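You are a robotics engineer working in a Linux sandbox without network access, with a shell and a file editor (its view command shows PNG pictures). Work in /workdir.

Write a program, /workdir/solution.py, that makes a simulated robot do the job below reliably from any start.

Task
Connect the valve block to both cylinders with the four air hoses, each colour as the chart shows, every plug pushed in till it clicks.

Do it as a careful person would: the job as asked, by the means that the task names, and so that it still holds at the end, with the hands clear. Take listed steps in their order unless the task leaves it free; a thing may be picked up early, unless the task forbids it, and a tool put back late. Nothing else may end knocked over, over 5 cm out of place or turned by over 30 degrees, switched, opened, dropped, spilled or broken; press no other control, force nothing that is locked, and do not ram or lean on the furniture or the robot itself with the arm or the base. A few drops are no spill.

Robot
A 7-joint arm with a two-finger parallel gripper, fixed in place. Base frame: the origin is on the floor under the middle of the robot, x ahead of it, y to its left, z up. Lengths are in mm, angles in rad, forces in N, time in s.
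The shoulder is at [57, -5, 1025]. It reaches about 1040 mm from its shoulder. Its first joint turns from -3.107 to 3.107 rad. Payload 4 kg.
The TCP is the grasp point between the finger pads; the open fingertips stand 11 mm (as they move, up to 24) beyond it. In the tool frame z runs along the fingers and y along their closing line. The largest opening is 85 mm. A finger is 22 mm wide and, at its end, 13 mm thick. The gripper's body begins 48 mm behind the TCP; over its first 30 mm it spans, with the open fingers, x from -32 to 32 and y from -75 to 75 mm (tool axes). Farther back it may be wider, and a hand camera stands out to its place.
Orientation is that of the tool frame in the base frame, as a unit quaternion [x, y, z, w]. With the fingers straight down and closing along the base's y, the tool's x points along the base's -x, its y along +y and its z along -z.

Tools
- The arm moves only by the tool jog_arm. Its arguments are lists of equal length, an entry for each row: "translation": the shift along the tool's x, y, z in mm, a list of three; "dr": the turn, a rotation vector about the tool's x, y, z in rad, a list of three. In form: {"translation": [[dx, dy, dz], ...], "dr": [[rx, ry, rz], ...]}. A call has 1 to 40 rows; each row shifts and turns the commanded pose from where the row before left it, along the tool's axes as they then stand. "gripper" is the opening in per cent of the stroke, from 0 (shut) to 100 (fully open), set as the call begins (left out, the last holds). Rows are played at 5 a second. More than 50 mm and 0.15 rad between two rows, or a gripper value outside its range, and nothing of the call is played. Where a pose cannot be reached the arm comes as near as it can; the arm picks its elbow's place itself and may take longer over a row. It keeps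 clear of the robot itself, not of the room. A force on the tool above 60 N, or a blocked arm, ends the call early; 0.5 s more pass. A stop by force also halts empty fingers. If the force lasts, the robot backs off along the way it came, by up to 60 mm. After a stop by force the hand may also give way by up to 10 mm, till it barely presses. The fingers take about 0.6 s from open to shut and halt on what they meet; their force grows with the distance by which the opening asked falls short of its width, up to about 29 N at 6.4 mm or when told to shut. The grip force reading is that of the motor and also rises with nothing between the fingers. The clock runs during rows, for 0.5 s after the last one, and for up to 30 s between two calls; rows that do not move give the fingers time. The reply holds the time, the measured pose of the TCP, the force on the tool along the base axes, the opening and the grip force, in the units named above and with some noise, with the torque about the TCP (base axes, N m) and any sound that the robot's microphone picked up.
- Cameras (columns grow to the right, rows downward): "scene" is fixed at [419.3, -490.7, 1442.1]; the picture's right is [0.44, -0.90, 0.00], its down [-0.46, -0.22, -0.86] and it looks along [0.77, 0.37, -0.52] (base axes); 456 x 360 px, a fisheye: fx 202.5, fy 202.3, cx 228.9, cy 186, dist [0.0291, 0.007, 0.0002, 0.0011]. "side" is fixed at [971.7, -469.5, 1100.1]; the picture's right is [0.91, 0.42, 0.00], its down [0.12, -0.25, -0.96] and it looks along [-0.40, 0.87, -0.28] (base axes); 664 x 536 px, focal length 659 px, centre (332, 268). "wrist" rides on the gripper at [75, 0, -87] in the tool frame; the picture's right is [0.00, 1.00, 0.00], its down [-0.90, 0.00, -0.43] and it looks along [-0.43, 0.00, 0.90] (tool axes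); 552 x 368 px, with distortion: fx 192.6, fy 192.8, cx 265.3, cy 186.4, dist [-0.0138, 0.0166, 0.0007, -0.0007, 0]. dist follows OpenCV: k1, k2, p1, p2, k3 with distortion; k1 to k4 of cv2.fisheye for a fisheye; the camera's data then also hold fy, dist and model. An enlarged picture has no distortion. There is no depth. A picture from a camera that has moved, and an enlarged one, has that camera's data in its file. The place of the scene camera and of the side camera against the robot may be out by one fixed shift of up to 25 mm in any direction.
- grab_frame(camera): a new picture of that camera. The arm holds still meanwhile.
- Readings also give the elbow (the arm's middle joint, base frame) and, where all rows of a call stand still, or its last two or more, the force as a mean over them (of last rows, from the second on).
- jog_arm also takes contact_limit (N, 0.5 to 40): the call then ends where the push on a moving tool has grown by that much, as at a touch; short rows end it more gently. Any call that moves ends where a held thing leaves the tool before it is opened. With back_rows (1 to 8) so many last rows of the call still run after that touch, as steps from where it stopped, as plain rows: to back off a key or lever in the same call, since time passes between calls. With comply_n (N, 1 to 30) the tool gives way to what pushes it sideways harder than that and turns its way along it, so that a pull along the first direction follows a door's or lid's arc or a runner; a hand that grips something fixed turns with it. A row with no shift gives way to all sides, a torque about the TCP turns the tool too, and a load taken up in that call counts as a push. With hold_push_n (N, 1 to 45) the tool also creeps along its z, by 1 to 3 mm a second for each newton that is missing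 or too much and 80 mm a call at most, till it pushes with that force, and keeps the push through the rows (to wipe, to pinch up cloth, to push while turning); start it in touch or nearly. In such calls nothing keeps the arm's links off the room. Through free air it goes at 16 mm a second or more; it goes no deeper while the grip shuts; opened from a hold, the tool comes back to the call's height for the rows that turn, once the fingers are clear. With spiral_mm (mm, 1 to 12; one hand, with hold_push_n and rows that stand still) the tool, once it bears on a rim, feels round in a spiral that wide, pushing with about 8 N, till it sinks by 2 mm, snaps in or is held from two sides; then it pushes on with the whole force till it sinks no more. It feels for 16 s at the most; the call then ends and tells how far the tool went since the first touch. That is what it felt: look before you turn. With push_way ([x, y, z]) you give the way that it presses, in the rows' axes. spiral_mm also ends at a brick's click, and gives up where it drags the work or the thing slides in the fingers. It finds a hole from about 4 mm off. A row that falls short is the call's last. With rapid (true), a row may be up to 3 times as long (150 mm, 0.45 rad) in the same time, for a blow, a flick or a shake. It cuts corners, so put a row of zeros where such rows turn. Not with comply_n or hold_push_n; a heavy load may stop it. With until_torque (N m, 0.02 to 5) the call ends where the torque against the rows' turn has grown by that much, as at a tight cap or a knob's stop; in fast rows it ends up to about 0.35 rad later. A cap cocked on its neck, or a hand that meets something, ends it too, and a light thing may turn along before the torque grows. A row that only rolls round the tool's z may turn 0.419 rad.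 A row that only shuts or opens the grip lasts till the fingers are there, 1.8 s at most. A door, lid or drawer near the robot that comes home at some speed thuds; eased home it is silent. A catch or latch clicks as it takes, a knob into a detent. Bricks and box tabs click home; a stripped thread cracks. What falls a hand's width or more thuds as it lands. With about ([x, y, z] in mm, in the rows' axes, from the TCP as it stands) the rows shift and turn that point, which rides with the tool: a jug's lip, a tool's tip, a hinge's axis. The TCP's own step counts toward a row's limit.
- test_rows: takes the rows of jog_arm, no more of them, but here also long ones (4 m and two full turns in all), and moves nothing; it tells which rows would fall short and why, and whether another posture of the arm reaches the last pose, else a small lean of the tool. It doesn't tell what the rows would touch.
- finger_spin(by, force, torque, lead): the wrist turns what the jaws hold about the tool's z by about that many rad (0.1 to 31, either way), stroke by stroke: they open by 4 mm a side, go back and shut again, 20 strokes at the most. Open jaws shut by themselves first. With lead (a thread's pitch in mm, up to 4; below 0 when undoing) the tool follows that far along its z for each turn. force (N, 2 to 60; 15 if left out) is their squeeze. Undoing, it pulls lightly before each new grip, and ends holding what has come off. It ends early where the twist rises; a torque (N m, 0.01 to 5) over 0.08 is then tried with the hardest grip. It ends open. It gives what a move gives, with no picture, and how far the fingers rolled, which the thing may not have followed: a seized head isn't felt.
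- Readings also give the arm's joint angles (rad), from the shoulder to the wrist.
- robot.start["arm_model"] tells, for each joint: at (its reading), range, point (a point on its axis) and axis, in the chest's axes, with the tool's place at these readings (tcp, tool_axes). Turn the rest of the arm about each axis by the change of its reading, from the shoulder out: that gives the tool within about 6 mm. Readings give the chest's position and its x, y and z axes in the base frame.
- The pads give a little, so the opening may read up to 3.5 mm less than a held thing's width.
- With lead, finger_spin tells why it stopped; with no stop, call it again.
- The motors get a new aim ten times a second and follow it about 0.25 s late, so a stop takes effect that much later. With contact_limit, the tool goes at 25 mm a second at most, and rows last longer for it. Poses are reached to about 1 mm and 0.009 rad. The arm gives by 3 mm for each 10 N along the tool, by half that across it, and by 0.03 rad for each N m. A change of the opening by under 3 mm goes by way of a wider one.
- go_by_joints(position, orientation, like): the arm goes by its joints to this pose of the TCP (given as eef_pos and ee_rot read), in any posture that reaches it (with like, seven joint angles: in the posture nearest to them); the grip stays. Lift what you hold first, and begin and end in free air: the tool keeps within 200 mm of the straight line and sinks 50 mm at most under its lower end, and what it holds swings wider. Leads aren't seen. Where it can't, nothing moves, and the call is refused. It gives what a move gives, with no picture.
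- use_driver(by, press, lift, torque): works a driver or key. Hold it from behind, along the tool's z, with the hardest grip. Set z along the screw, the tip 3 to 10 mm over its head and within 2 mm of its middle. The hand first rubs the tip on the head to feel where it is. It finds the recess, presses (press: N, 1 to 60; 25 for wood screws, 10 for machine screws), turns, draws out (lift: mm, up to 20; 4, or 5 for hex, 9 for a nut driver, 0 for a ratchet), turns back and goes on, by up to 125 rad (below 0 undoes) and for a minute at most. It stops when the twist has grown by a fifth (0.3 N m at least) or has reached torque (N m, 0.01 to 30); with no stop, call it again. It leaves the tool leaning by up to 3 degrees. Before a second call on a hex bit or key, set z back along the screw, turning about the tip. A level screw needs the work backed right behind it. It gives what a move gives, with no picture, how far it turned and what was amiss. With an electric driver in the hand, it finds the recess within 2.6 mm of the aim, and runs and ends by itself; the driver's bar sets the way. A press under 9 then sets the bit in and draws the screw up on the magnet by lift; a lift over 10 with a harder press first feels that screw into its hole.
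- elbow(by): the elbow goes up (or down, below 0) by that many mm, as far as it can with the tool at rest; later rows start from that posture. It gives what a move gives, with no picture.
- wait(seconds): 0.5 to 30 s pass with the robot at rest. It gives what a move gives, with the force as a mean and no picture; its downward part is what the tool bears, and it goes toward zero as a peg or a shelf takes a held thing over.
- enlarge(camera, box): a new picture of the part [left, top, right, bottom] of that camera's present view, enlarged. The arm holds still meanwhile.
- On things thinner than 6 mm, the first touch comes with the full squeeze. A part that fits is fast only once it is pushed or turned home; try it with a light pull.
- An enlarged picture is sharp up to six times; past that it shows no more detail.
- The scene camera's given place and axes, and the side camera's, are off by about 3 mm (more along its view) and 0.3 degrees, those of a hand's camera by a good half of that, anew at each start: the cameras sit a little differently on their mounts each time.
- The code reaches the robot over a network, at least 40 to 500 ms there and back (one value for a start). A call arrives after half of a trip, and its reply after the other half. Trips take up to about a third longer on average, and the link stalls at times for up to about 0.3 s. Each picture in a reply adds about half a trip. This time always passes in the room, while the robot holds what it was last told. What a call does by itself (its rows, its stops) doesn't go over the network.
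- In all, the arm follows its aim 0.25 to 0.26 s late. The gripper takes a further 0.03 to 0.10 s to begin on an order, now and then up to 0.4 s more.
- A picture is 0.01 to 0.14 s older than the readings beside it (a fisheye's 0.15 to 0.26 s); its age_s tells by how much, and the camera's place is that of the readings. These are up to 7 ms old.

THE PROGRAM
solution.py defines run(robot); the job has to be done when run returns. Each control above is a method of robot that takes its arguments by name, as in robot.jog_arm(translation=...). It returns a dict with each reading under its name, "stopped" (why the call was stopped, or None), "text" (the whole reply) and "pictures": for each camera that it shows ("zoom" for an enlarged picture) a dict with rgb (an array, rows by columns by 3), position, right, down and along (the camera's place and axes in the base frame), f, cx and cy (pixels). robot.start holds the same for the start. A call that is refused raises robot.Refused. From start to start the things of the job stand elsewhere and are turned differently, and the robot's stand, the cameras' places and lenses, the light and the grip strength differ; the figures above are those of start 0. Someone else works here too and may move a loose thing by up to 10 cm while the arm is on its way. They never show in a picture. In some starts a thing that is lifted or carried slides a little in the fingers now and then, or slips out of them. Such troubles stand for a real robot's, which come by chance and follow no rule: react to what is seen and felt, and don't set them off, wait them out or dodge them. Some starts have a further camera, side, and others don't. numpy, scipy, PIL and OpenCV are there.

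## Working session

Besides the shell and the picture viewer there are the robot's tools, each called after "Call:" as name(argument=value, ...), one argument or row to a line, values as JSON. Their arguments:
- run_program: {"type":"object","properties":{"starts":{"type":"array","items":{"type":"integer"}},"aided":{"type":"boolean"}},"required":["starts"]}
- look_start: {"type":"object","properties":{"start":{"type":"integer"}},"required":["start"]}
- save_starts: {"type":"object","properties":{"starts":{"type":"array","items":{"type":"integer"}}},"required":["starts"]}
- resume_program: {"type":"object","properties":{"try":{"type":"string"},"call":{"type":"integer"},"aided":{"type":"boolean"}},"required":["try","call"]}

Start 0 reads:
t: 0.0
eef_pos: [451.5, 86.8, 1087.0]
ee_rot: [0.0, 1.0, 0.0, 0.0]
force: [0.3, 0.5, -0.6]
moment: [-0.04, 0.0, 0.0]
finger_gap: 85.0
grasp_force: 0.2
joint angles: [-0.559, 0.421, -1.171, 1.457, 0.386, 1.517, 2.541]
elbow: [194.8, -97.2, 1409.4]
chest position: [0.1, -0.1, 1024.8]
chest axes: [[1.0, 0.0004, 0.0], [-0.0004, 1.0, 0.0], [0.0, 0.0, 1.0]]
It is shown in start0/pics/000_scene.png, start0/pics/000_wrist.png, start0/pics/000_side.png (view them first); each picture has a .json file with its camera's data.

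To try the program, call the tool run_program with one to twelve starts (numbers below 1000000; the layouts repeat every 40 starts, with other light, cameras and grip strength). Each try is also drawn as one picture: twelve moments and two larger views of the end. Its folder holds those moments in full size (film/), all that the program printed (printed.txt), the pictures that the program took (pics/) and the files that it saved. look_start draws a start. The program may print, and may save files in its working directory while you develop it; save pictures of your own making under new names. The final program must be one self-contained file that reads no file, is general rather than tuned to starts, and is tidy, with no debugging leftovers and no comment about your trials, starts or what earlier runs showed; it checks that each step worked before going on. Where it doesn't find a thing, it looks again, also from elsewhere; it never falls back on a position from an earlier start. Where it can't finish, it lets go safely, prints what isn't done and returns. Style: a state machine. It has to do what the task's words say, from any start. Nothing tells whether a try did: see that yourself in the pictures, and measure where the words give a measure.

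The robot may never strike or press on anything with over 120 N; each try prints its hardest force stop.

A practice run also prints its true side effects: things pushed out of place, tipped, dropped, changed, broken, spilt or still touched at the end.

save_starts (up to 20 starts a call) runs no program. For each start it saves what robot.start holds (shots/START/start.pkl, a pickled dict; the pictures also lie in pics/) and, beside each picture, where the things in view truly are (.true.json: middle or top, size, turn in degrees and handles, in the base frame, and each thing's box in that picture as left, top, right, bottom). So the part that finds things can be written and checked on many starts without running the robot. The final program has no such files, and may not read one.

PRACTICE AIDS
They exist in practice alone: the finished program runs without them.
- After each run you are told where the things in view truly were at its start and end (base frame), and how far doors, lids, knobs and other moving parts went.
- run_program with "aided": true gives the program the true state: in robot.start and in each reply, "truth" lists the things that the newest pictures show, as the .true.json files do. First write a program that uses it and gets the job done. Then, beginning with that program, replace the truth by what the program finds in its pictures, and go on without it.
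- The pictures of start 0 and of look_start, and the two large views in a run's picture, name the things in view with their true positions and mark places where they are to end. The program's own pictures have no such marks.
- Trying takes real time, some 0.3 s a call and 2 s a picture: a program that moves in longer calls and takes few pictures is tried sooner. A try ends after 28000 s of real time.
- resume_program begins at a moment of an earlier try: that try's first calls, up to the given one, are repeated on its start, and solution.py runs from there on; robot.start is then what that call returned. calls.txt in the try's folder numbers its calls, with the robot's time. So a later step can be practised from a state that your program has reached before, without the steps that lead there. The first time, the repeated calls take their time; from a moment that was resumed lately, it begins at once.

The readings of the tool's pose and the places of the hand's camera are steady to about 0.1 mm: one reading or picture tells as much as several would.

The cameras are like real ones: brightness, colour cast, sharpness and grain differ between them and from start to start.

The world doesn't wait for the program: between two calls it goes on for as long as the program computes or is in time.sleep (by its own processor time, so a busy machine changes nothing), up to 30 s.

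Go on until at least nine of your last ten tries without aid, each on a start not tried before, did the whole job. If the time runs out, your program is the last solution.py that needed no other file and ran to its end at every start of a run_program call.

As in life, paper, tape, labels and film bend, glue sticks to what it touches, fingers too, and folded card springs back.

```bash
cd /workdir; ls -laR . | head -50; cat start0/pics/*.json; nproc; free -g; python3 -c "import cv2, scipy, numpy; print(cv2.__version__, scipy.__version__, numpy.__version__)"
```

```text
.:
total 16
drwxr-xr-x  4 agent agent 4096 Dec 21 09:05 .
drwxr-xr-x 22 root  root  4096 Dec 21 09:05 ..
drwxr-xr-x  2 agent agent 4096 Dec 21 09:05 pics
drwxr-xr-x  3 agent agent 4096 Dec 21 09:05 start0

./pics:
total 8
drwxr-xr-x 2 agent agent 4096 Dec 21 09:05 .
drwxr-xr-x 4 agent agent 4096 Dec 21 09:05 ..

./start0:
total 12
drwxr-xr-x 3 agent agent 4096 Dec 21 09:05 .
drwxr-xr-x 4 agent agent 4096 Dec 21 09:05 ..
drwxr-xr-x 2 agent agent 4096 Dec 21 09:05 pics

./start0/pics:
total 960
drwxr-xr-x 2 agent agent   4096 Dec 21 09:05 .
drwxr-xr-x 3 agent agent   4096 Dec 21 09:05 ..
-rw-r--r-- 1 agent agent    270 Jan  1  1970 000_scene.json
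-rw-r--r-- 1 agent agent 208485 Jan  1  1970 000_scene.png
-rw-r--r-- 1 agent agent    194 Jan  1  1970 000_side.json
-rw-r--r-- 1 agent agent 480738 Jan  1  1970 000_side.png
-rw-r--r-- 1 agent agent    272 Jan  1  1970 000_wrist.json
-rw-r--r-- 1 agent agent 268621 Jan  1  1970 000_wrist.png
{"position": [419.3, -490.7, 1442.1], "right": [0.4358, -0.9001, 0.0], "down": [-0.4639, -0.2246, -0.857], "along": [0.7713, 0.3734, -0.5154], "f": 202.5, "cx": 228.9, "cy": 186.0, "fy": 202.3, "dist": [0.0291, 0.007, 0.0002, 0.0011], "model": "fisheye", "age_s": 0.233}{"position": [971.7, -469.5, 1100.1], "right": [0.9083, 0.4184, 0.0], "down": [0.1161, -0.252, -0.9607], "along": [-0.402, 0.8726, -0.2774], "f": 658.6, "cx": 332.0, "cy": 268.0, "age_s": 0.117}{"position": [377.3, 86.5, 1175.1], "right": [-0.0017, 1.0, -0.0002], "down": [0.9025, 0.0016, 0.4305], "along": [0.4305, 0.0005, -0.9025], "f": 192.6, "cx": 265.3, "cy": 186.4, "fy": 192.8, "dist": [-0.0138, 0.0166, 0.0007, -0.0007, 0], "model": "radial", "age_s": 0.101}2
               total        used        free      shared  buff/cache   available
Mem:               3           0           3           0           0           3
Swap:              0           0           0
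4.12.0 1.16.1 2.3.5
```

View /workdir/start0/pics/000_scene.png

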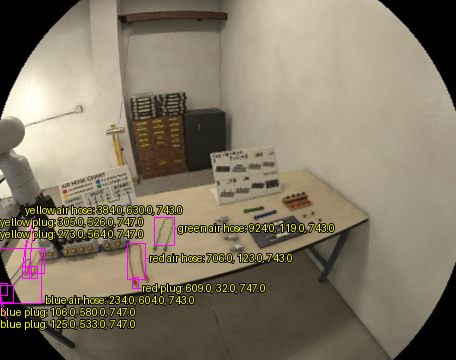

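View /workdir/start0/pics/000_wrist.png

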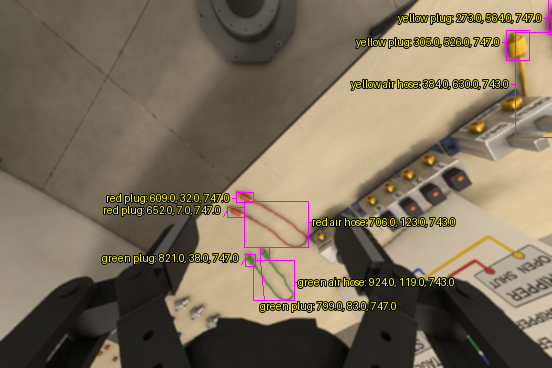

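View /workdir/start0/pics/000_side.png

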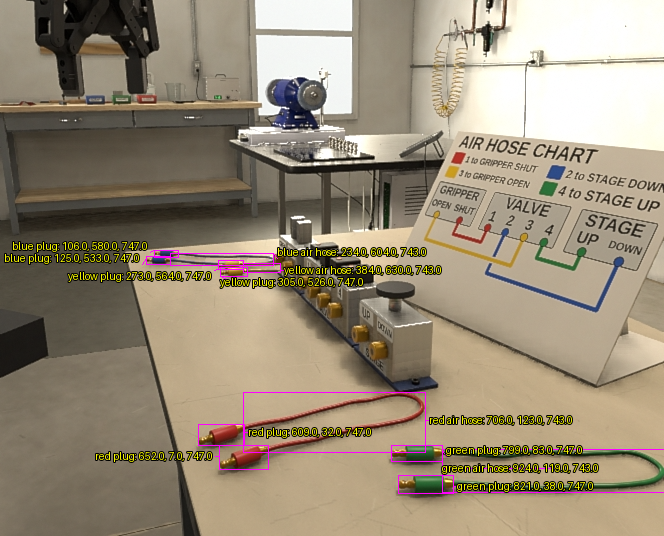

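Call:
save_starts(
  starts=[0,1,2,3,4,5,6,7,8,9,10,11,12,13,14,15,16,17,18,19],
)

```text
shots/0: start.pkl, pics/000_scene.true.json, pics/000_wrist.true.json, pics/000_side.true.json
shots/1: start.pkl, pics/000_scene.true.json, pics/000_wrist.true.json, pics/000_side.true.json
shots/2: start.pkl, pics/000_scene.true.json, pics/000_wrist.true.json, pics/000_side.true.json
shots/3: start.pkl, pics/000_scene.true.json, pics/000_wrist.true.json, pics/000_side.true.json
shots/4: start.pkl, pics/000_scene.true.json, pics/000_wrist.true.json, pics/000_side.true.json
shots/5: start.pkl, pics/000_scene.true.json, pics/000_wrist.true.json, pics/000_side.true.json
shots/6: start.pkl, pics/000_scene.true.json, pics/000_wrist.true.json, pics/000_side.true.json
shots/7: start.pkl, pics/000_scene.true.json, pics/000_wrist.true.json, pics/000_side.true.json
shots/8: start.pkl, pics/000_scene.true.json, pics/000_wrist.true.json, pics/000_side.true.json
shots/9: start.pkl, pics/000_scene.true.json, pics/000_wrist.true.json, pics/000_side.true.json
shots/10: start.pkl, pics/000_scene.true.json, pics/000_wrist.true.json, pics/000_side.true.json
shots/11: start.pkl, pics/000_scene.true.json, pics/000_wrist.true.json, pics/000_side.true.json
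shots/12: start.pkl, pics/000_scene.true.json, pics/000_wrist.true.json, pics/000_side.true.json
shots/13: start.pkl, pics/000_scene.true.json, pics/000_wrist.true.json, pics/000_side.true.json
shots/14: start.pkl, pics/000_scene.true.json, pics/000_wrist.true.json, pics/000_side.true.json
shots/15: start.pkl, pics/000_scene.true.json, pics/000_wrist.true.json, pics/000_side.true.json
shots/16: start.pkl, pics/000_scene.true.json, pics/000_wrist.true.json, pics/000_side.true.json
shots/17: start.pkl, pics/000_scene.true.json, pics/000_wrist.true.json, pics/000_side.true.json
shots/18: start.pkl, pics/000_scene.true.json, pics/000_wrist.true.json, pics/000_side.true.json
shots/19: start.pkl, pics/000_scene.true.json, pics/000_wrist.true.json, pics/000_side.true.json
```

Call:
look_start(
  start=1,
)

```text
t: 0.0
eef_pos: [343.3, 305.5, 1087.6]
ee_rot: [0.0, 1.0, 0.0, 0.0]
force: [-0.5, -0.3, 0.7]
moment: [0.02, -0.02, 0.03]
finger_gap: 85.5
grasp_force: 0.0
joint angles: [0.773, 0.253, -0.061, 1.431, 0.016, 1.457, 2.306]
elbow: [138.8, 72.3, 1431.4]
chest position: [0.0, 0.2, 1024.8]
chest axes: [[1.0, 0.0, 0.0], [0.0, 1.0, 0.0], [0.0, 0.0, 1.0]]
pictures: runs/002_start1/pics/000_scene.png, runs/002_start1/pics/000_wrist.png, runs/002_start1/pics/000_side.png
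```

Call:
save_starts(
  starts=[20,21,22,23,24,25,26,27,28,29,30,31,32,33,34,35,36,37,38,39],
)

```text
shots/20: start.pkl, pics/000_scene.true.json, pics/000_wrist.true.json, pics/000_side.true.json
shots/21: start.pkl, pics/000_scene.true.json, pics/000_wrist.true.json, pics/000_side.true.json
shots/22: start.pkl, pics/000_scene.true.json, pics/000_wrist.true.json, pics/000_side.true.json
shots/23: start.pkl, pics/000_scene.true.json, pics/000_wrist.true.json, pics/000_side.true.json
shots/24: start.pkl, pics/000_scene.true.json, pics/000_wrist.true.json, pics/000_side.true.json
shots/25: start.pkl, pics/000_scene.true.json, pics/000_wrist.true.json, pics/000_side.true.json
shots/26: start.pkl, pics/000_scene.true.json, pics/000_wrist.true.json, pics/000_side.true.json
shots/27: start.pkl, pics/000_scene.true.json, pics/000_wrist.true.json, pics/000_side.true.json
shots/28: start.pkl, pics/000_scene.true.json, pics/000_wrist.true.json, pics/000_side.true.json
shots/29: start.pkl, pics/000_scene.true.json, pics/000_wrist.true.json, pics/000_side.true.json
shots/30: start.pkl, pics/000_scene.true.json, pics/000_wrist.true.json, pics/000_side.true.json
shots/31: start.pkl, pics/000_scene.true.json, pics/000_wrist.true.json, pics/000_side.true.json
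shots/32: start.pkl, pics/000_scene.true.json, pics/000_wrist.true.json, pics/000_side.true.json
shots/33: start.pkl, pics/000_scene.true.json, pics/000_wrist.true.json, pics/000_side.true.json
shots/34: start.pkl, pics/000_scene.true.json, pics/000_wrist.true.json, pics/000_side.true.json
shots/35: start.pkl, pics/000_scene.true.json, pics/000_wrist.true.json, pics/000_side.true.json
shots/36: start.pkl, pics/000_scene.true.json, pics/000_wrist.true.json, pics/000_side.true.json
shots/37: start.pkl, pics/000_scene.true.json, pics/000_wrist.true.json, pics/000_side.true.json
shots/38: start.pkl, pics/000_scene.true.json, pics/000_wrist.true.json, pics/000_side.true.json
shots/39: start.pkl, pics/000_scene.true.json, pics/000_wrist.true.json, pics/000_side.true.json
```

```bash
cd /workdir; ls shots/0 shots/0/pics; cat shots/0/pics/*.true.json; python3 -c "
import pickle
d=pickle.load(open('shots/0/start.pkl','rb'))
for k,v in d.items():
    if k=='pictures':
        for c,p in v.items(): print(c,{a:(b if a!='rgb' else b.shape) for a,b in p.items()})
    else: print(k,repr(v))
"
```

```text
shots/0:
pics
start.pkl

shots/0/pics:
000_scene.json
000_scene.png
000_scene.true.json
000_side.json
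000_side.png
000_side.true.json
000_wrist.json
000_wrist.png
000_wrist.true.json
{"time_s": 0.0, "things": [{"name": "red air hose", "centre": [706.0, 123.0, 743.0], "corners": [[776.0, 175.0, 743.0], [748.0, 202.0, 742.0], [621.0, 52.0, 747.0], [664.0, 26.0, 747.0]], "top_z": 747.0, "box": [127, 243, 145, 279]}, {"name": "red plug", "centre": [609.0, 32.0, 747.0], "size": [15.0, 15.0, 48.0], "yaw": -31.0, "tilt": 90, "foot_top_z": [740.0, 755.0], "box": [132, 277, 138, 288]}, {"name": "red plug", "centre": [652.0, 7.0, 747.0], "size": [15.0, 15.0, 48.0], "yaw": -31.0, "tilt": 90, "foot_top_z": [740.0, 755.0]}, {"name": "blue air hose", "centre": [234.0, 604.0, 743.0], "corners": [[309.0, 656.0, 743.0], [128.0, 588.0, 747.0], [146.0, 542.0, 747.0], [322.0, 624.0, 743.0]], "top_z": 747.0, "box": [-4, 248, 41, 303]}, {"name": "blue plug", "centre": [106.0, 580.0, 747.0], "size": [15.0, 15.0, 48.0], "yaw": -68.0, "tilt": 90, "foot_top_z": [740.0, 755.0], "box": [-1, 283, 7, 295]}, {"name": "blue plug", "centre": [125.0, 533.0, 747.0], "size": [15.0, 15.0, 48.0], "yaw": -68.0, "tilt": 90, "foot_top_z": [740.0, 755.0], "box": [0, 285, 13, 302]}, {"name": "yellow air hose", "centre": [384.0, 630.0, 743.0], "corners": [[431.0, 703.0, 743.0], [291.0, 579.0, 747.0], [322.0, 541.0, 747.0], [460.0, 673.0, 743.0]], "top_z": 747.0, "box": [25, 248, 44, 273]}, {"name": "yellow plug", "centre": [273.0, 564.0, 747.0], "size": [15.0, 15.0, 48.0], "yaw": -50.0, "tilt": 90, "foot_top_z": [740.0, 755.0], "box": [22, 266, 31, 278]}, {"name": "yellow plug", "centre": [305.0, 526.0, 747.0], "size": [15.0, 15.0, 48.0], "yaw": -47.0, "tilt": 90, "foot_top_z": [740.0, 755.0], "box": [29, 266, 37, 278]}, {"name": "green air hose", "centre": [924.0, 119.0, 743.0], "corners": [[995.0, 178.0, 743.0],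 [819.0, 93.0, 747.0], [842.0, 49.0, 747.0], [1011.0, 146.0, 743.0]], "top_z": 747.0, "box": [154, 217, 174, 245]}, {"name": "green plug", "centre": [799.0, 83.0, 747.0], "size": [15.0, 15.0, 48.0], "yaw": -63.0, "tilt": 90, "foot_top_z": [740.0, 755.0]}, {"name": "green plug", "centre": [821.0, 38.0, 747.0], "size": [15.0, 15.0, 48.0], "yaw": -63.0, "tilt": 90, "foot_top_z": [740.0, 755.0]}]}{"time_s": 0.0, "things": [{"name": "red air hose", "centre": [706.0, 123.0, 743.0], "corners": [[776.0, 175.0, 743.0], [748.0, 202.0, 742.0], [621.0, 52.0, 747.0], [664.0, 26.0, 747.0]], "top_z": 747.0, "box": [243, 392, 425, 452]}, {"name": "red plug", "centre": [609.0, 32.0, 747.0], "size": [15.0, 15.0, 48.0], "yaw": -31.0, "tilt": 90, "foot_top_z": [740.0, 755.0], "box": [198, 424, 244, 445]}, {"name": "red plug", "centre": [652.0, 7.0, 747.0], "size": [15.0, 15.0, 48.0], "yaw": -31.0, "tilt": 90, "foot_top_z": [740.0, 755.0], "box": [219, 445, 268, 469]}, {"name": "blue air hose", "centre": [234.0, 604.0, 743.0], "corners": [[309.0, 656.0, 743.0], [128.0, 588.0, 747.0], [146.0, 542.0, 747.0], [322.0, 624.0, 743.0]], "top_z": 747.0, "box": [170, 253, 273, 265]}, {"name": "blue plug", "centre": [106.0, 580.0, 747.0], "size": [15.0, 15.0, 48.0], "yaw": -68.0, "tilt": 90, "foot_top_z": [740.0, 755.0], "box": [154, 250, 178, 257]}, {"name": "blue plug", "centre": [125.0, 533.0, 747.0], "size": [15.0, 15.0, 48.0], "yaw": -68.0, "tilt": 90, "foot_top_z": [740.0, 755.0], "box": [146, 256, 170, 264]}, {"name": "yellow air hose", "centre": [384.0, 630.0, 743.0], "corners": [[431.0, 703.0, 743.0], [291.0, 579.0, 747.0], [322.0, 541.0, 747.0], [460.0, 673.0, 743.0]], "top_z": 747.0, "box": [243, 263, 280, 272]}, {"name": "yellow plug", "centre": [273.0, 564.0, 747.0], "size": [15.0, 15.0,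 48.0], "yaw": -50.0, "tilt": 90, "foot_top_z": [740.0, 755.0], "box": [218, 260, 243, 269]}, {"name": "yellow plug", "centre": [305.0, 526.0, 747.0], "size": [15.0, 15.0, 48.0], "yaw": -47.0, "tilt": 90, "foot_top_z": [740.0, 755.0], "box": [220, 267, 247, 276]}, {"name": "green air hose", "centre": [924.0, 119.0, 743.0], "corners": [[995.0, 178.0, 743.0], [819.0, 93.0, 747.0], [842.0, 49.0, 747.0], [1011.0, 146.0, 743.0]], "top_z": 747.0, "box": [442, 449, 664, 492]}, {"name": "green plug", "centre": [799.0, 83.0, 747.0], "size": [15.0, 15.0, 48.0], "yaw": -63.0, "tilt": 90, "foot_top_z": [740.0, 755.0], "box": [391, 445, 442, 461]}, {"name": "green plug", "centre": [821.0, 38.0, 747.0], "size": [15.0, 15.0, 48.0], "yaw": -63.0, "tilt": 90, "foot_top_z": [740.0, 755.0], "box": [398, 475, 453, 493]}]}{"time_s": 0.0, "things": [{"name": "red air hose", "centre": [706.0, 123.0, 743.0], "corners": [[776.0, 175.0, 743.0], [748.0, 202.0, 742.0], [621.0, 52.0, 747.0], [664.0, 26.0, 747.0]], "top_z": 747.0, "box": [244, 201, 308, 247]}, {"name": "red plug", "centre": [609.0, 32.0, 747.0], "size": [15.0, 15.0, 48.0], "yaw": -31.0, "tilt": 90, "foot_top_z": [740.0, 755.0], "box": [236, 192, 253, 202]}, {"name": "red plug", "centre": [652.0, 7.0, 747.0], "size": [15.0, 15.0, 48.0], "yaw": -31.0, "tilt": 90, "foot_top_z": [740.0, 755.0], "box": [227, 207, 244, 217]}, {"name": "blue air hose", "centre": [234.0, 604.0, 743.0], "corners": [[309.0, 656.0, 743.0], [128.0, 588.0, 747.0], [146.0, 542.0, 747.0], [322.0, 624.0, 743.0]], "top_z": 747.0}, {"name": "blue plug", "centre": [106.0, 580.0, 747.0], "size": [15.0, 15.0, 48.0], "yaw": -68.0, "tilt": 90, "foot_top_z": [740.0, 755.0]}, {"name": "blue plug", "centre": [125.0, 533.0, 747.0], "size": [15.0, 15.0, 48.0], "yaw": -68.0, "tilt":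 90, "foot_top_z": [740.0, 755.0]}, {"name": "yellow air hose", "centre": [384.0, 630.0, 743.0], "corners": [[431.0, 703.0, 743.0], [291.0, 579.0, 747.0], [322.0, 541.0, 747.0], [460.0, 673.0, 743.0]], "top_z": 747.0, "box": [515, 32, 562, 137]}, {"name": "yellow plug", "centre": [273.0, 564.0, 747.0], "size": [15.0, 15.0, 48.0], "yaw": -50.0, "tilt": 90, "foot_top_z": [740.0, 755.0], "box": [548, -2, 567, 34]}, {"name": "yellow plug", "centre": [305.0, 526.0, 747.0], "size": [15.0, 15.0, 48.0], "yaw": -47.0, "tilt": 90, "foot_top_z": [740.0, 755.0], "box": [506, 30, 529, 60]}, {"name": "green air hose", "centre": [924.0, 119.0, 743.0], "corners": [[995.0, 178.0, 743.0], [819.0, 93.0, 747.0], [842.0, 49.0, 747.0], [1011.0, 146.0, 743.0]], "top_z": 747.0, "box": [253, 260, 294, 300]}, {"name": "green plug", "centre": [799.0, 83.0, 747.0], "size": [15.0, 15.0, 48.0], "yaw": -63.0, "tilt": 90, "foot_top_z": [740.0, 755.0], "box": [260, 247, 269, 260]}, {"name": "green plug", "centre": [821.0, 38.0, 747.0], "size": [15.0, 15.0, 48.0], "yaw": -63.0, "tilt": 90, "foot_top_z": [740.0, 755.0], "box": [245, 254, 255, 266]}]}stopped None
text 't: 0.0\neef_pos: [451.5, 86.8, 1087.0]\nee_rot: [0.0, 1.0, 0.0, 0.0]\nforce: [0.3, 0.5, -0.6]\nmoment: [-0.04, 0.0, 0.0]\nfinger_gap: 85.0\ngrasp_force: 0.2\njoint angles: [-0.559, 0.421, -1.171, 1.457, 0.386, 1.517, 2.541]\nelbow: [194.8, -97.2, 1409.4]\nchest position: [0.1, -0.1, 1024.8]\nchest axes: [[1.0, 0.0004, 0.0], [-0.0004, 1.0, 0.0], [0.0, 0.0, 1.0]]'
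t 0.0
eef_pos [451.5, 86.8, 1087.0]
ee_rot [0.0, 1.0, 0.0, 0.0]
force [0.3, 0.5, -0.6]
moment [-0.04, 0.0, 0.0]
finger_gap 85.0
grasp_force 0.2
joint angles [-0.559, 0.421, -1.171, 1.457, 0.386, 1.517, 2.541]
elbow [194.8, -97.2, 1409.4]
chest position [0.1, -0.1, 1024.8]
chest axes [[1.0, 0.0004, 0.0], [-0.0004, 1.0, 0.0], [0.0, 0.0, 1.0]]
scene {'position': array([ 419.3, -490.7, 1442.1]), 'right': array([ 0.4358, -0.9001,  0.    ]), 'down': array([-0.4639, -0.2246, -0.857 ]), 'along': array([ 0.7713,  0.3734, -0.5154]), 'f': 202.5, 'cx': 228.9, 'cy': 186.0, 'fy': 202.3, 'dist': array([0.0291, 0.007 , 0.0002, 0.0011]), 'model': 'fisheye', 'age_s': 0.233, 'rgb': (360, 456, 3)}
wrist {'position': array([ 377.3,   86.5, 1175.1]), 'right': array([-1.7e-03,  1.0e+00, -2.0e-04]), 'down': array([0.9025, 0.0016, 0.4305]), 'along': array([ 4.305e-01,  5.000e-04, -9.025e-01]), 'f': 192.6, 'cx': 265.3, 'cy': 186.4, 'fy': 192.8, 'dist': array([-0.0138,  0.0166,  0.0007, -0.0007,  0.    ]), 'model': 'radial', 'age_s': 0.101, 'rgb': (368, 552, 3)}
side {'position': array([ 971.7, -469.5, 1100.1]), 'right': array([0.9083, 0.4184, 0.    ]), 'down': array([ 0.1161, -0.252 , -0.9607]), 'along': array([-0.402 ,  0.8726, -0.2774]), 'f': 658.6, 'cx': 332.0, 'cy': 268.0, 'age_s': 0.117, 'rgb': (536, 664, 3)}
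arm_model {'at': [-0.55868, 0.42028, -1.17164, 1.4577, 0.38624, 1.51617, 2.5405], 'range': [[-3.05433, 3.05433], [-2.19911, 2.19911], [-3.05433, 3.05433], [0.03491, 2.53073], [-3.05433, 3.05433], [-2.04204, 2.04204], [-3.05433, 3.05433]], 'point': [[60.0, 0.0, -128.4], [57.1, -4.6, 0.0], [126.6, -55.5, 192.1], [196.1, -96.0, 386.5], [364.5, 26.7, 377.5], [451.6, 86.7, 371.8], [451.5, 86.8, 204.3]], 'axis': [[0.0, 0.0, 1.0], [0.53, 0.848, 0.0], [-0.346, 0.2163, -0.913], [-0.5072, 0.7755, 0.376], [-0.8233, -0.565, 0.0546], [-0.5659, 0.8245, -0.0001], [-0.0001, 0.0001, 1.0]], 'slides': [False, False, False, False, False, False, False], 'tcp': [451.5, 86.8, 62.3], 'tool_axes': [[-1.0, -0.0003, -0.0001], [-0.0003, 1.0, -0.0001], [0.0001, -0.0001, -1.0]]}
```

```bash
cd /workdir; mkdir -p tmp; cat > sheet.py <<'E'
import pickle,sys,numpy as np,cv2
def sheet(ims,cols,w,h,labels=None):
    rows=(len(ims)+cols-1)//cols
    S=np.zeros((rows*h,cols*w,3),np.uint8)
    for i,im in enumerate(ims):
        if im is None: continue
        s=min(w/im.shape[1],h/im.shape[0])
        r=cv2.resize(im,(int(im.shape[1]*s),int(im.shape[0]*s)),interpolation=cv2.INTER_AREA if s<1 else cv2.INTER_CUBIC)
        y,x=(i//cols)*h,(i%cols)*w
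        S[y:y+r.shape[0],x:x+r.shape[1]]=r
        if labels: cv2.putText(S,str(labels[i]),(x+4,y+18),0,0.6,(255,0,255),2)
    return S
if __name__=='__main__':
    D=[pickle.load(open(f'shots/{i}/start.pkl','rb')) for i in range(40)]
    for i,d in enumerate(D):
        print(i,d['eef_pos'],d['ee_rot'],d['chest position'],{c:(p['rgb'].shape[:2],round(p['f']),p.get('model'),np.round(p['position']).tolist()) for c,p in d['pictures'].items()})
    for c in ['scene','wrist','side']:
        for k in range(2):
            ims=[d['pictures'][c]['rgb'] if c in d['pictures'] else None for d in D[k*20:k*20+20]]
            cv2.imwrite(f'tmp/{c}{k}.png',sheet(ims,4,480,340,list(range(k*20,k*20+20)))[:,:,::-1])
E
python3 sheet.py
```

```text
0 [451.5, 86.8, 1087.0] [0.0, 1.0, 0.0, 0.0] [0.1, -0.1, 1024.8] {'scene': ((360, 456), 202, 'fisheye', [419.0, -491.0, 1442.0]), 'wrist': ((368, 552), 193, 'radial', [377.0, 86.0, 1175.0]), 'side': ((536, 664), 659, None, [972.0, -470.0, 1100.0])}
1 [343.3, 305.5, 1087.6] [0.0, 1.0, 0.0, 0.0] [0.0, 0.2, 1024.8] {'scene': ((360, 456), 202, 'fisheye', [227.0, 652.0, 1431.0]), 'wrist': ((368, 552), 193, 'radial', [268.0, 307.0, 1176.0]), 'side': ((536, 664), 455, None, [142.0, 590.0, 1834.0])}
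2 [503.6, 26.8, 1031.1] [0.0, 1.0, 0.0, 0.0] [-0.1, -0.1, 1024.8] {'scene': ((360, 456), 202, 'fisheye', [66.0, 649.0, 1436.0]), 'wrist': ((368, 552), 193, 'radial', [428.0, 26.0, 1119.0]), 'side': ((536, 664), 648, None, [-411.0, 598.0, 1173.0])}
3 [452.4, 82.1, 1126.1] [0.0, 1.0, 0.0, 0.0] [0.1, -0.1, 1024.8] {'scene': ((360, 456), 202, 'fisheye', [55.0, 510.0, 1433.0]), 'wrist': ((368, 552), 193, 'radial', [378.0, 82.0, 1214.0]), 'side': ((536, 664), 586, None, [38.0, 374.0, 1834.0])}
4 [456.9, 48.7, 1025.4] [-0.001, 1.0, 0.0, 0.0] [-0.1, -0.1, 1024.7] {'scene': ((360, 456), 202, 'fisheye', [60.0, 655.0, 1433.0]), 'wrist': ((368, 552), 193, 'radial', [381.0, 49.0, 1113.0]), 'side': ((536, 664), 458, None, [559.0, 112.0, 1884.0])}
5 [109.8, 446.4, 1071.0] [-0.001, 1.0, 0.0, 0.0] [-0.0, -0.1, 1024.8] {'scene': ((360, 456), 202, 'fisheye', [412.0, -487.0, 1277.0]), 'wrist': ((368, 552), 193, 'radial', [34.0, 447.0, 1158.0]), 'side': ((536, 664), 467, None, [542.0, 133.0, 1835.0])}
6 [424.5, 176.7, 1069.9] [0.0, 1.0, 0.0, 0.0] [-0.1, 0.2, 1024.8] {'scene': ((360, 456), 202, 'fisheye', [232.0, 656.0, 1434.0]), 'wrist': ((368, 552), 193, 'radial', [350.0, 176.0, 1158.0]), 'side': ((536, 664), 736, None, [37.0, 75.0, 2150.0])}
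7 [439.2, 121.9, 1062.6] [0.0, 1.0, 0.0, 0.0] [0.1, 0.0, 1024.9] {'scene': ((360, 456), 202, 'fisheye', [415.0, -486.0, 1441.0]), 'wrist': ((368, 552), 193, 'radial', [365.0, 121.0, 1150.0]), 'side': ((536, 664), 736, None, [236.0, -155.0, 2148.0])}
8 [436.7, -143.2, 1053.3] [0.0, 1.0, 0.0, 0.0] [-0.0, -0.1, 1024.8] {'scene': ((360, 456), 202, 'fisheye', [400.0, 626.0, 1290.0]), 'wrist': ((368, 552), 193, 'radial', [363.0, -143.0, 1141.0]), 'side': ((536, 664), 736, None, [46.0, 130.0, 2175.0])}
9 [429.2, 164.5, 1086.5] [0.0, 1.0, 0.0, 0.0] [-0.1, -0.1, 1024.9] {'scene': ((360, 456), 202, 'fisheye', [223.0, -486.0, 1274.0]), 'wrist': ((368, 552), 193, 'radial', [354.0, 164.0, 1174.0]), 'side': ((536, 664), 736, None, [114.0, -444.0, 2153.0])}
10 [264.4, 267.5, 1125.7] [-0.001, 1.0, 0.0, 0.0] [-0.3, -0.1, 1024.8] {'scene': ((360, 456), 202, 'fisheye', [385.0, 634.0, 1283.0]), 'wrist': ((368, 552), 193, 'radial', [189.0, 267.0, 1213.0]), 'side': ((536, 664), 446, None, [329.0, 292.0, 1896.0])}
11 [495.8, -223.1, 1028.3] [0.0, 1.0, 0.0, 0.0] [0.1, -0.0, 1024.8] {'scene': ((360, 456), 202, 'fisheye', [390.0, 491.0, 1274.0]), 'wrist': ((368, 552), 193, 'radial', [421.0, -222.0, 1116.0]), 'side': ((536, 664), 537, None, [330.0, 400.0, 1822.0])}
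12 [425.6, 173.9, 1037.1] [0.0, 1.0, 0.0, 0.0] [0.1, -0.0, 1024.8] {'scene': ((360, 456), 202, 'fisheye', [208.0, 635.0, 1279.0]), 'wrist': ((368, 552), 193, 'radial', [350.0, 173.0, 1125.0]), 'side': ((536, 664), 649, None, [-536.0, 572.0, 1120.0])}
13 [244.9, 392.5, 1044.4] [0.0, 1.0, 0.001, 0.0] [0.1, -0.0, 1024.7] {'scene': ((360, 456), 202, 'fisheye', [209.0, 642.0, 1274.0]), 'wrist': ((368, 552), 193, 'radial', [171.0, 393.0, 1132.0]), 'side': ((536, 664), 702, None, [-548.0, 670.0, 1109.0])}
14 [418.4, -190.6, 1085.0] [0.0, 1.0, 0.0, 0.0] [-0.0, 0.0, 1025.0] {'scene': ((360, 456), 202, 'fisheye', [398.0, 487.0, 1274.0]), 'wrist': ((368, 552), 193, 'radial', [344.0, -191.0, 1173.0]), 'side': ((536, 664), 590, None, [730.0, -232.0, 1884.0])}
15 [525.3, 20.5, 1029.9] [0.0, 1.0, 0.0, 0.0] [0.1, -0.0, 1024.8] {'scene': ((360, 456), 202, 'fisheye', [398.0, 625.0, 1291.0]), 'wrist': ((368, 552), 193, 'radial', [450.0, 21.0, 1118.0]), 'side': ((536, 664), 651, None, [186.0, 859.0, 1129.0])}
16 [448.0, 188.3, 1069.0] [0.0, 1.0, 0.0, 0.0] [-0.1, -0.1, 1024.8] {'scene': ((360, 456), 202, 'fisheye', [50.0, 495.0, 1430.0]), 'wrist': ((368, 552), 193, 'radial', [373.0, 188.0, 1157.0]), 'side': ((536, 664), 636, None, [485.0, 127.0, 2195.0])}
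17 [464.9, -81.0, 1079.0] [0.0, 1.0, 0.0, 0.0] [0.0, -0.1, 1024.7] {'scene': ((360, 456), 202, 'fisheye', [392.0, -634.0, 1277.0]), 'wrist': ((368, 552), 193, 'radial', [391.0, -82.0, 1167.0]), 'side': ((536, 664), 529, None, [648.0, -42.0, 1887.0])}
18 [108.8, 360.1, 1085.6] [0.0, 1.0, 0.0, 0.0] [-0.0, -0.0, 1024.7] {'scene': ((360, 456), 202, 'fisheye', [51.0, 639.0, 1433.0]), 'wrist': ((368, 552), 193, 'radial', [34.0, 360.0, 1174.0]), 'side': ((536, 664), 418, None, [534.0, 10.0, 1808.0])}
19 [484.5, 104.5, 1081.4] [0.001, 1.0, 0.0, 0.001] [0.2, -0.0, 1024.8] {'scene': ((360, 456), 202, 'fisheye', [60.0, -632.0, 1281.0]), 'wrist': ((368, 552), 193, 'radial', [410.0, 105.0, 1169.0]), 'side': ((536, 664), 501, None, [369.0, -355.0, 1826.0])}
20 [331.5, 261.8, 1075.5] [0.0, 1.0, 0.0, 0.0] [-0.2, -0.1, 1024.9] {'scene': ((360, 456), 202, 'fisheye', [74.0, 495.0, 1288.0]), 'wrist': ((368, 552), 193, 'radial', [256.0, 262.0, 1164.0]), 'side': ((536, 664), 488, None, [532.0, 136.0, 1863.0])}
21 [314.9, 324.0, 1038.5] [0.0, 1.0, 0.0, 0.0] [0.1, -0.1, 1024.8] {'scene': ((360, 456), 202, 'fisheye', [237.0, 500.0, 1277.0]), 'wrist': ((368, 552), 193, 'radial', [239.0, 323.0, 1126.0]), 'side': ((536, 664), 618, None, [-320.0, 761.0, 1172.0])}
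22 [291.1, -238.2, 1129.4] [0.0, 1.0, 0.0, 0.0] [-0.1, -0.1, 1024.7] {'scene': ((360, 456), 202, 'fisheye', [56.0, 496.0, 1271.0]), 'wrist': ((368, 552), 193, 'radial', [216.0, -238.0, 1217.0]), 'side': ((536, 664), 418, None, [371.0, 182.0, 1853.0])}
23 [99.5, 362.8, 1124.1] [0.0, 1.0, 0.0, 0.0] [-0.0, 0.1, 1024.8] {'scene': ((360, 456), 202, 'fisheye', [52.0, 647.0, 1430.0]), 'wrist': ((368, 552), 193, 'radial', [25.0, 364.0, 1212.0]), 'side': ((536, 664), 453, None, [492.0, 257.0, 1841.0])}
24 [373.8, 247.6, 1130.0] [-0.001, 1.0, 0.0, 0.0] [-0.1, 0.1, 1024.9] {'scene': ((360, 456), 202, 'fisheye', [405.0, 649.0, 1430.0]), 'wrist': ((368, 552), 193, 'radial', [298.0, 248.0, 1218.0]), 'side': ((536, 664), 658, None, [839.0, -569.0, 1103.0])}
25 [-23.8, 375.4, 1094.9] [0.0, 1.0, 0.0, 0.0] [-0.2, 0.2, 1024.8] {'scene': ((360, 456), 202, 'fisheye', [61.0, 650.0, 1272.0]), 'wrist': ((368, 552), 193, 'radial', [-98.0, 376.0, 1183.0]), 'side': ((536, 664), 632, None, [-210.0, 463.0, 2099.0])}
26 [445.2, 115.0, 1046.3] [0.0, 1.0, 0.0, 0.0] [0.2, 0.1, 1024.9] {'scene': ((360, 456), 202, 'fisheye', [59.0, 513.0, 1436.0]), 'wrist': ((368, 552), 193, 'radial', [369.0, 115.0, 1134.0]), 'side': ((536, 664), 659, None, [808.0, -413.0, 1128.0])}
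27 [236.3, 394.5, 1082.6] [0.0, 1.0, 0.0, 0.0] [0.1, 0.2, 1024.8] {'scene': ((360, 456), 202, 'fisheye', [384.0, 642.0, 1278.0]), 'wrist': ((368, 552), 193, 'radial', [161.0, 394.0, 1170.0]), 'side': ((536, 664), 665, None, [922.0, -412.0, 1136.0])}
28 [447.3, 106.8, 1104.4] [0.0, 1.0, 0.0, 0.0] [0.1, 0.1, 1024.8] {'scene': ((360, 456), 202, 'fisheye', [242.0, -493.0, 1285.0]), 'wrist': ((368, 552), 193, 'radial', [372.0, 106.0, 1192.0]), 'side': ((536, 664), 710, None, [-84.0, -556.0, 1510.0])}
29 [184.9, 420.9, 1029.2] [0.0, 1.0, 0.0, 0.0] [0.1, -0.0, 1024.7] {'scene': ((360, 456), 202, 'fisheye', [410.0, -634.0, 1279.0]), 'wrist': ((368, 552), 193, 'radial', [110.0, 420.0, 1117.0]), 'side': ((536, 664), 430, None, [583.0, 130.0, 1772.0])}
30 [330.5, 319.6, 1103.2] [0.0, 1.0, 0.0, 0.0] [-0.0, 0.0, 1024.8] {'scene': ((360, 456), 202, 'fisheye', [407.0, -476.0, 1294.0]), 'wrist': ((368, 552), 193, 'radial', [256.0, 320.0, 1191.0]), 'side': ((536, 664), 643, None, [559.0, -442.0, 1138.0])}
31 [358.0, 288.6, 1091.5] [0.0, 1.0, 0.0, 0.0] [-0.1, -0.1, 1024.8] {'scene': ((360, 456), 202, 'fisheye', [223.0, 641.0, 1272.0]), 'wrist': ((368, 552), 193, 'radial', [283.0, 288.0, 1179.0]), 'side': ((536, 664), 643, None, [-455.0, 616.0, 1223.0])}
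32 [448.6, 99.9, 1076.5] [0.0, 1.0, 0.0, 0.0] [-0.0, -0.1, 1024.8] {'scene': ((360, 456), 202, 'fisheye', [390.0, 493.0, 1433.0]), 'wrist': ((368, 552), 193, 'radial', [374.0, 100.0, 1164.0]), 'side': ((536, 664), 633, None, [540.0, -578.0, 1110.0])}
33 [283.6, 351.5, 1076.5] [0.0, 1.0, 0.0, 0.0] [-0.1, -0.2, 1024.9] {'scene': ((360, 456), 202, 'fisheye', [210.0, 639.0, 1275.0]), 'wrist': ((368, 552), 193, 'radial', [208.0, 350.0, 1165.0]), 'side': ((536, 664), 634, None, [-592.0, 609.0, 1070.0])}
34 [420.4, -302.1, 1033.3] [0.0, 1.0, 0.0, 0.0] [-0.0, -0.0, 1024.7] {'scene': ((360, 456), 202, 'fisheye', [52.0, -482.0, 1278.0]), 'wrist': ((368, 552), 193, 'radial', [346.0, -303.0, 1121.0]), 'side': ((536, 664), 626, None, [-7.0, -692.0, 1144.0])}
35 [459.8, -0.1, 1070.1] [0.0, 1.0, 0.0, 0.0] [0.0, -0.1, 1024.9] {'scene': ((360, 456), 202, 'fisheye', [70.0, -648.0, 1440.0]), 'wrist': ((368, 552), 193, 'radial', [385.0, 0.0, 1158.0]), 'side': ((536, 664), 600, None, [564.0, 18.0, 1884.0])}
36 [442.7, 216.0, 1032.1] [0.0, 1.0, 0.0, 0.0] [0.1, 0.0, 1024.8] {'scene': ((360, 456), 202, 'fisheye', [419.0, -642.0, 1280.0]), 'wrist': ((368, 552), 193, 'radial', [368.0, 216.0, 1120.0]), 'side': ((536, 664), 486, None, [600.0, 232.0, 1857.0])}
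37 [108.5, 431.3, 1043.1] [0.0, 1.0, 0.0, 0.0] [0.0, -0.0, 1024.8] {'scene': ((360, 456), 202, 'fisheye', [230.0, 511.0, 1435.0]), 'wrist': ((368, 552), 193, 'radial', [33.0, 431.0, 1131.0]), 'side': ((536, 664), 460, None, [436.0, 20.0, 1818.0])}
38 [436.5, 144.2, 1102.8] [0.0, 1.0, 0.0, 0.0] [-0.2, -0.1, 1024.8] {'scene': ((360, 456), 202, 'fisheye', [232.0, 504.0, 1433.0]), 'wrist': ((368, 552), 193, 'radial', [362.0, 143.0, 1190.0]), 'side': ((536, 664), 648, None, [848.0, -536.0, 1106.0])}
39 [360.8, -324.6, 1054.9] [0.0, 1.0, 0.0, 0.0] [-0.1, 0.0, 1025.0] {'scene': ((360, 456), 202, 'fisheye', [389.0, -636.0, 1278.0]), 'wrist': ((368, 552), 193, 'radial', [286.0, -324.0, 1143.0]), 'side': ((536, 664), 591, None, [706.0, -184.0, 1872.0])}
```

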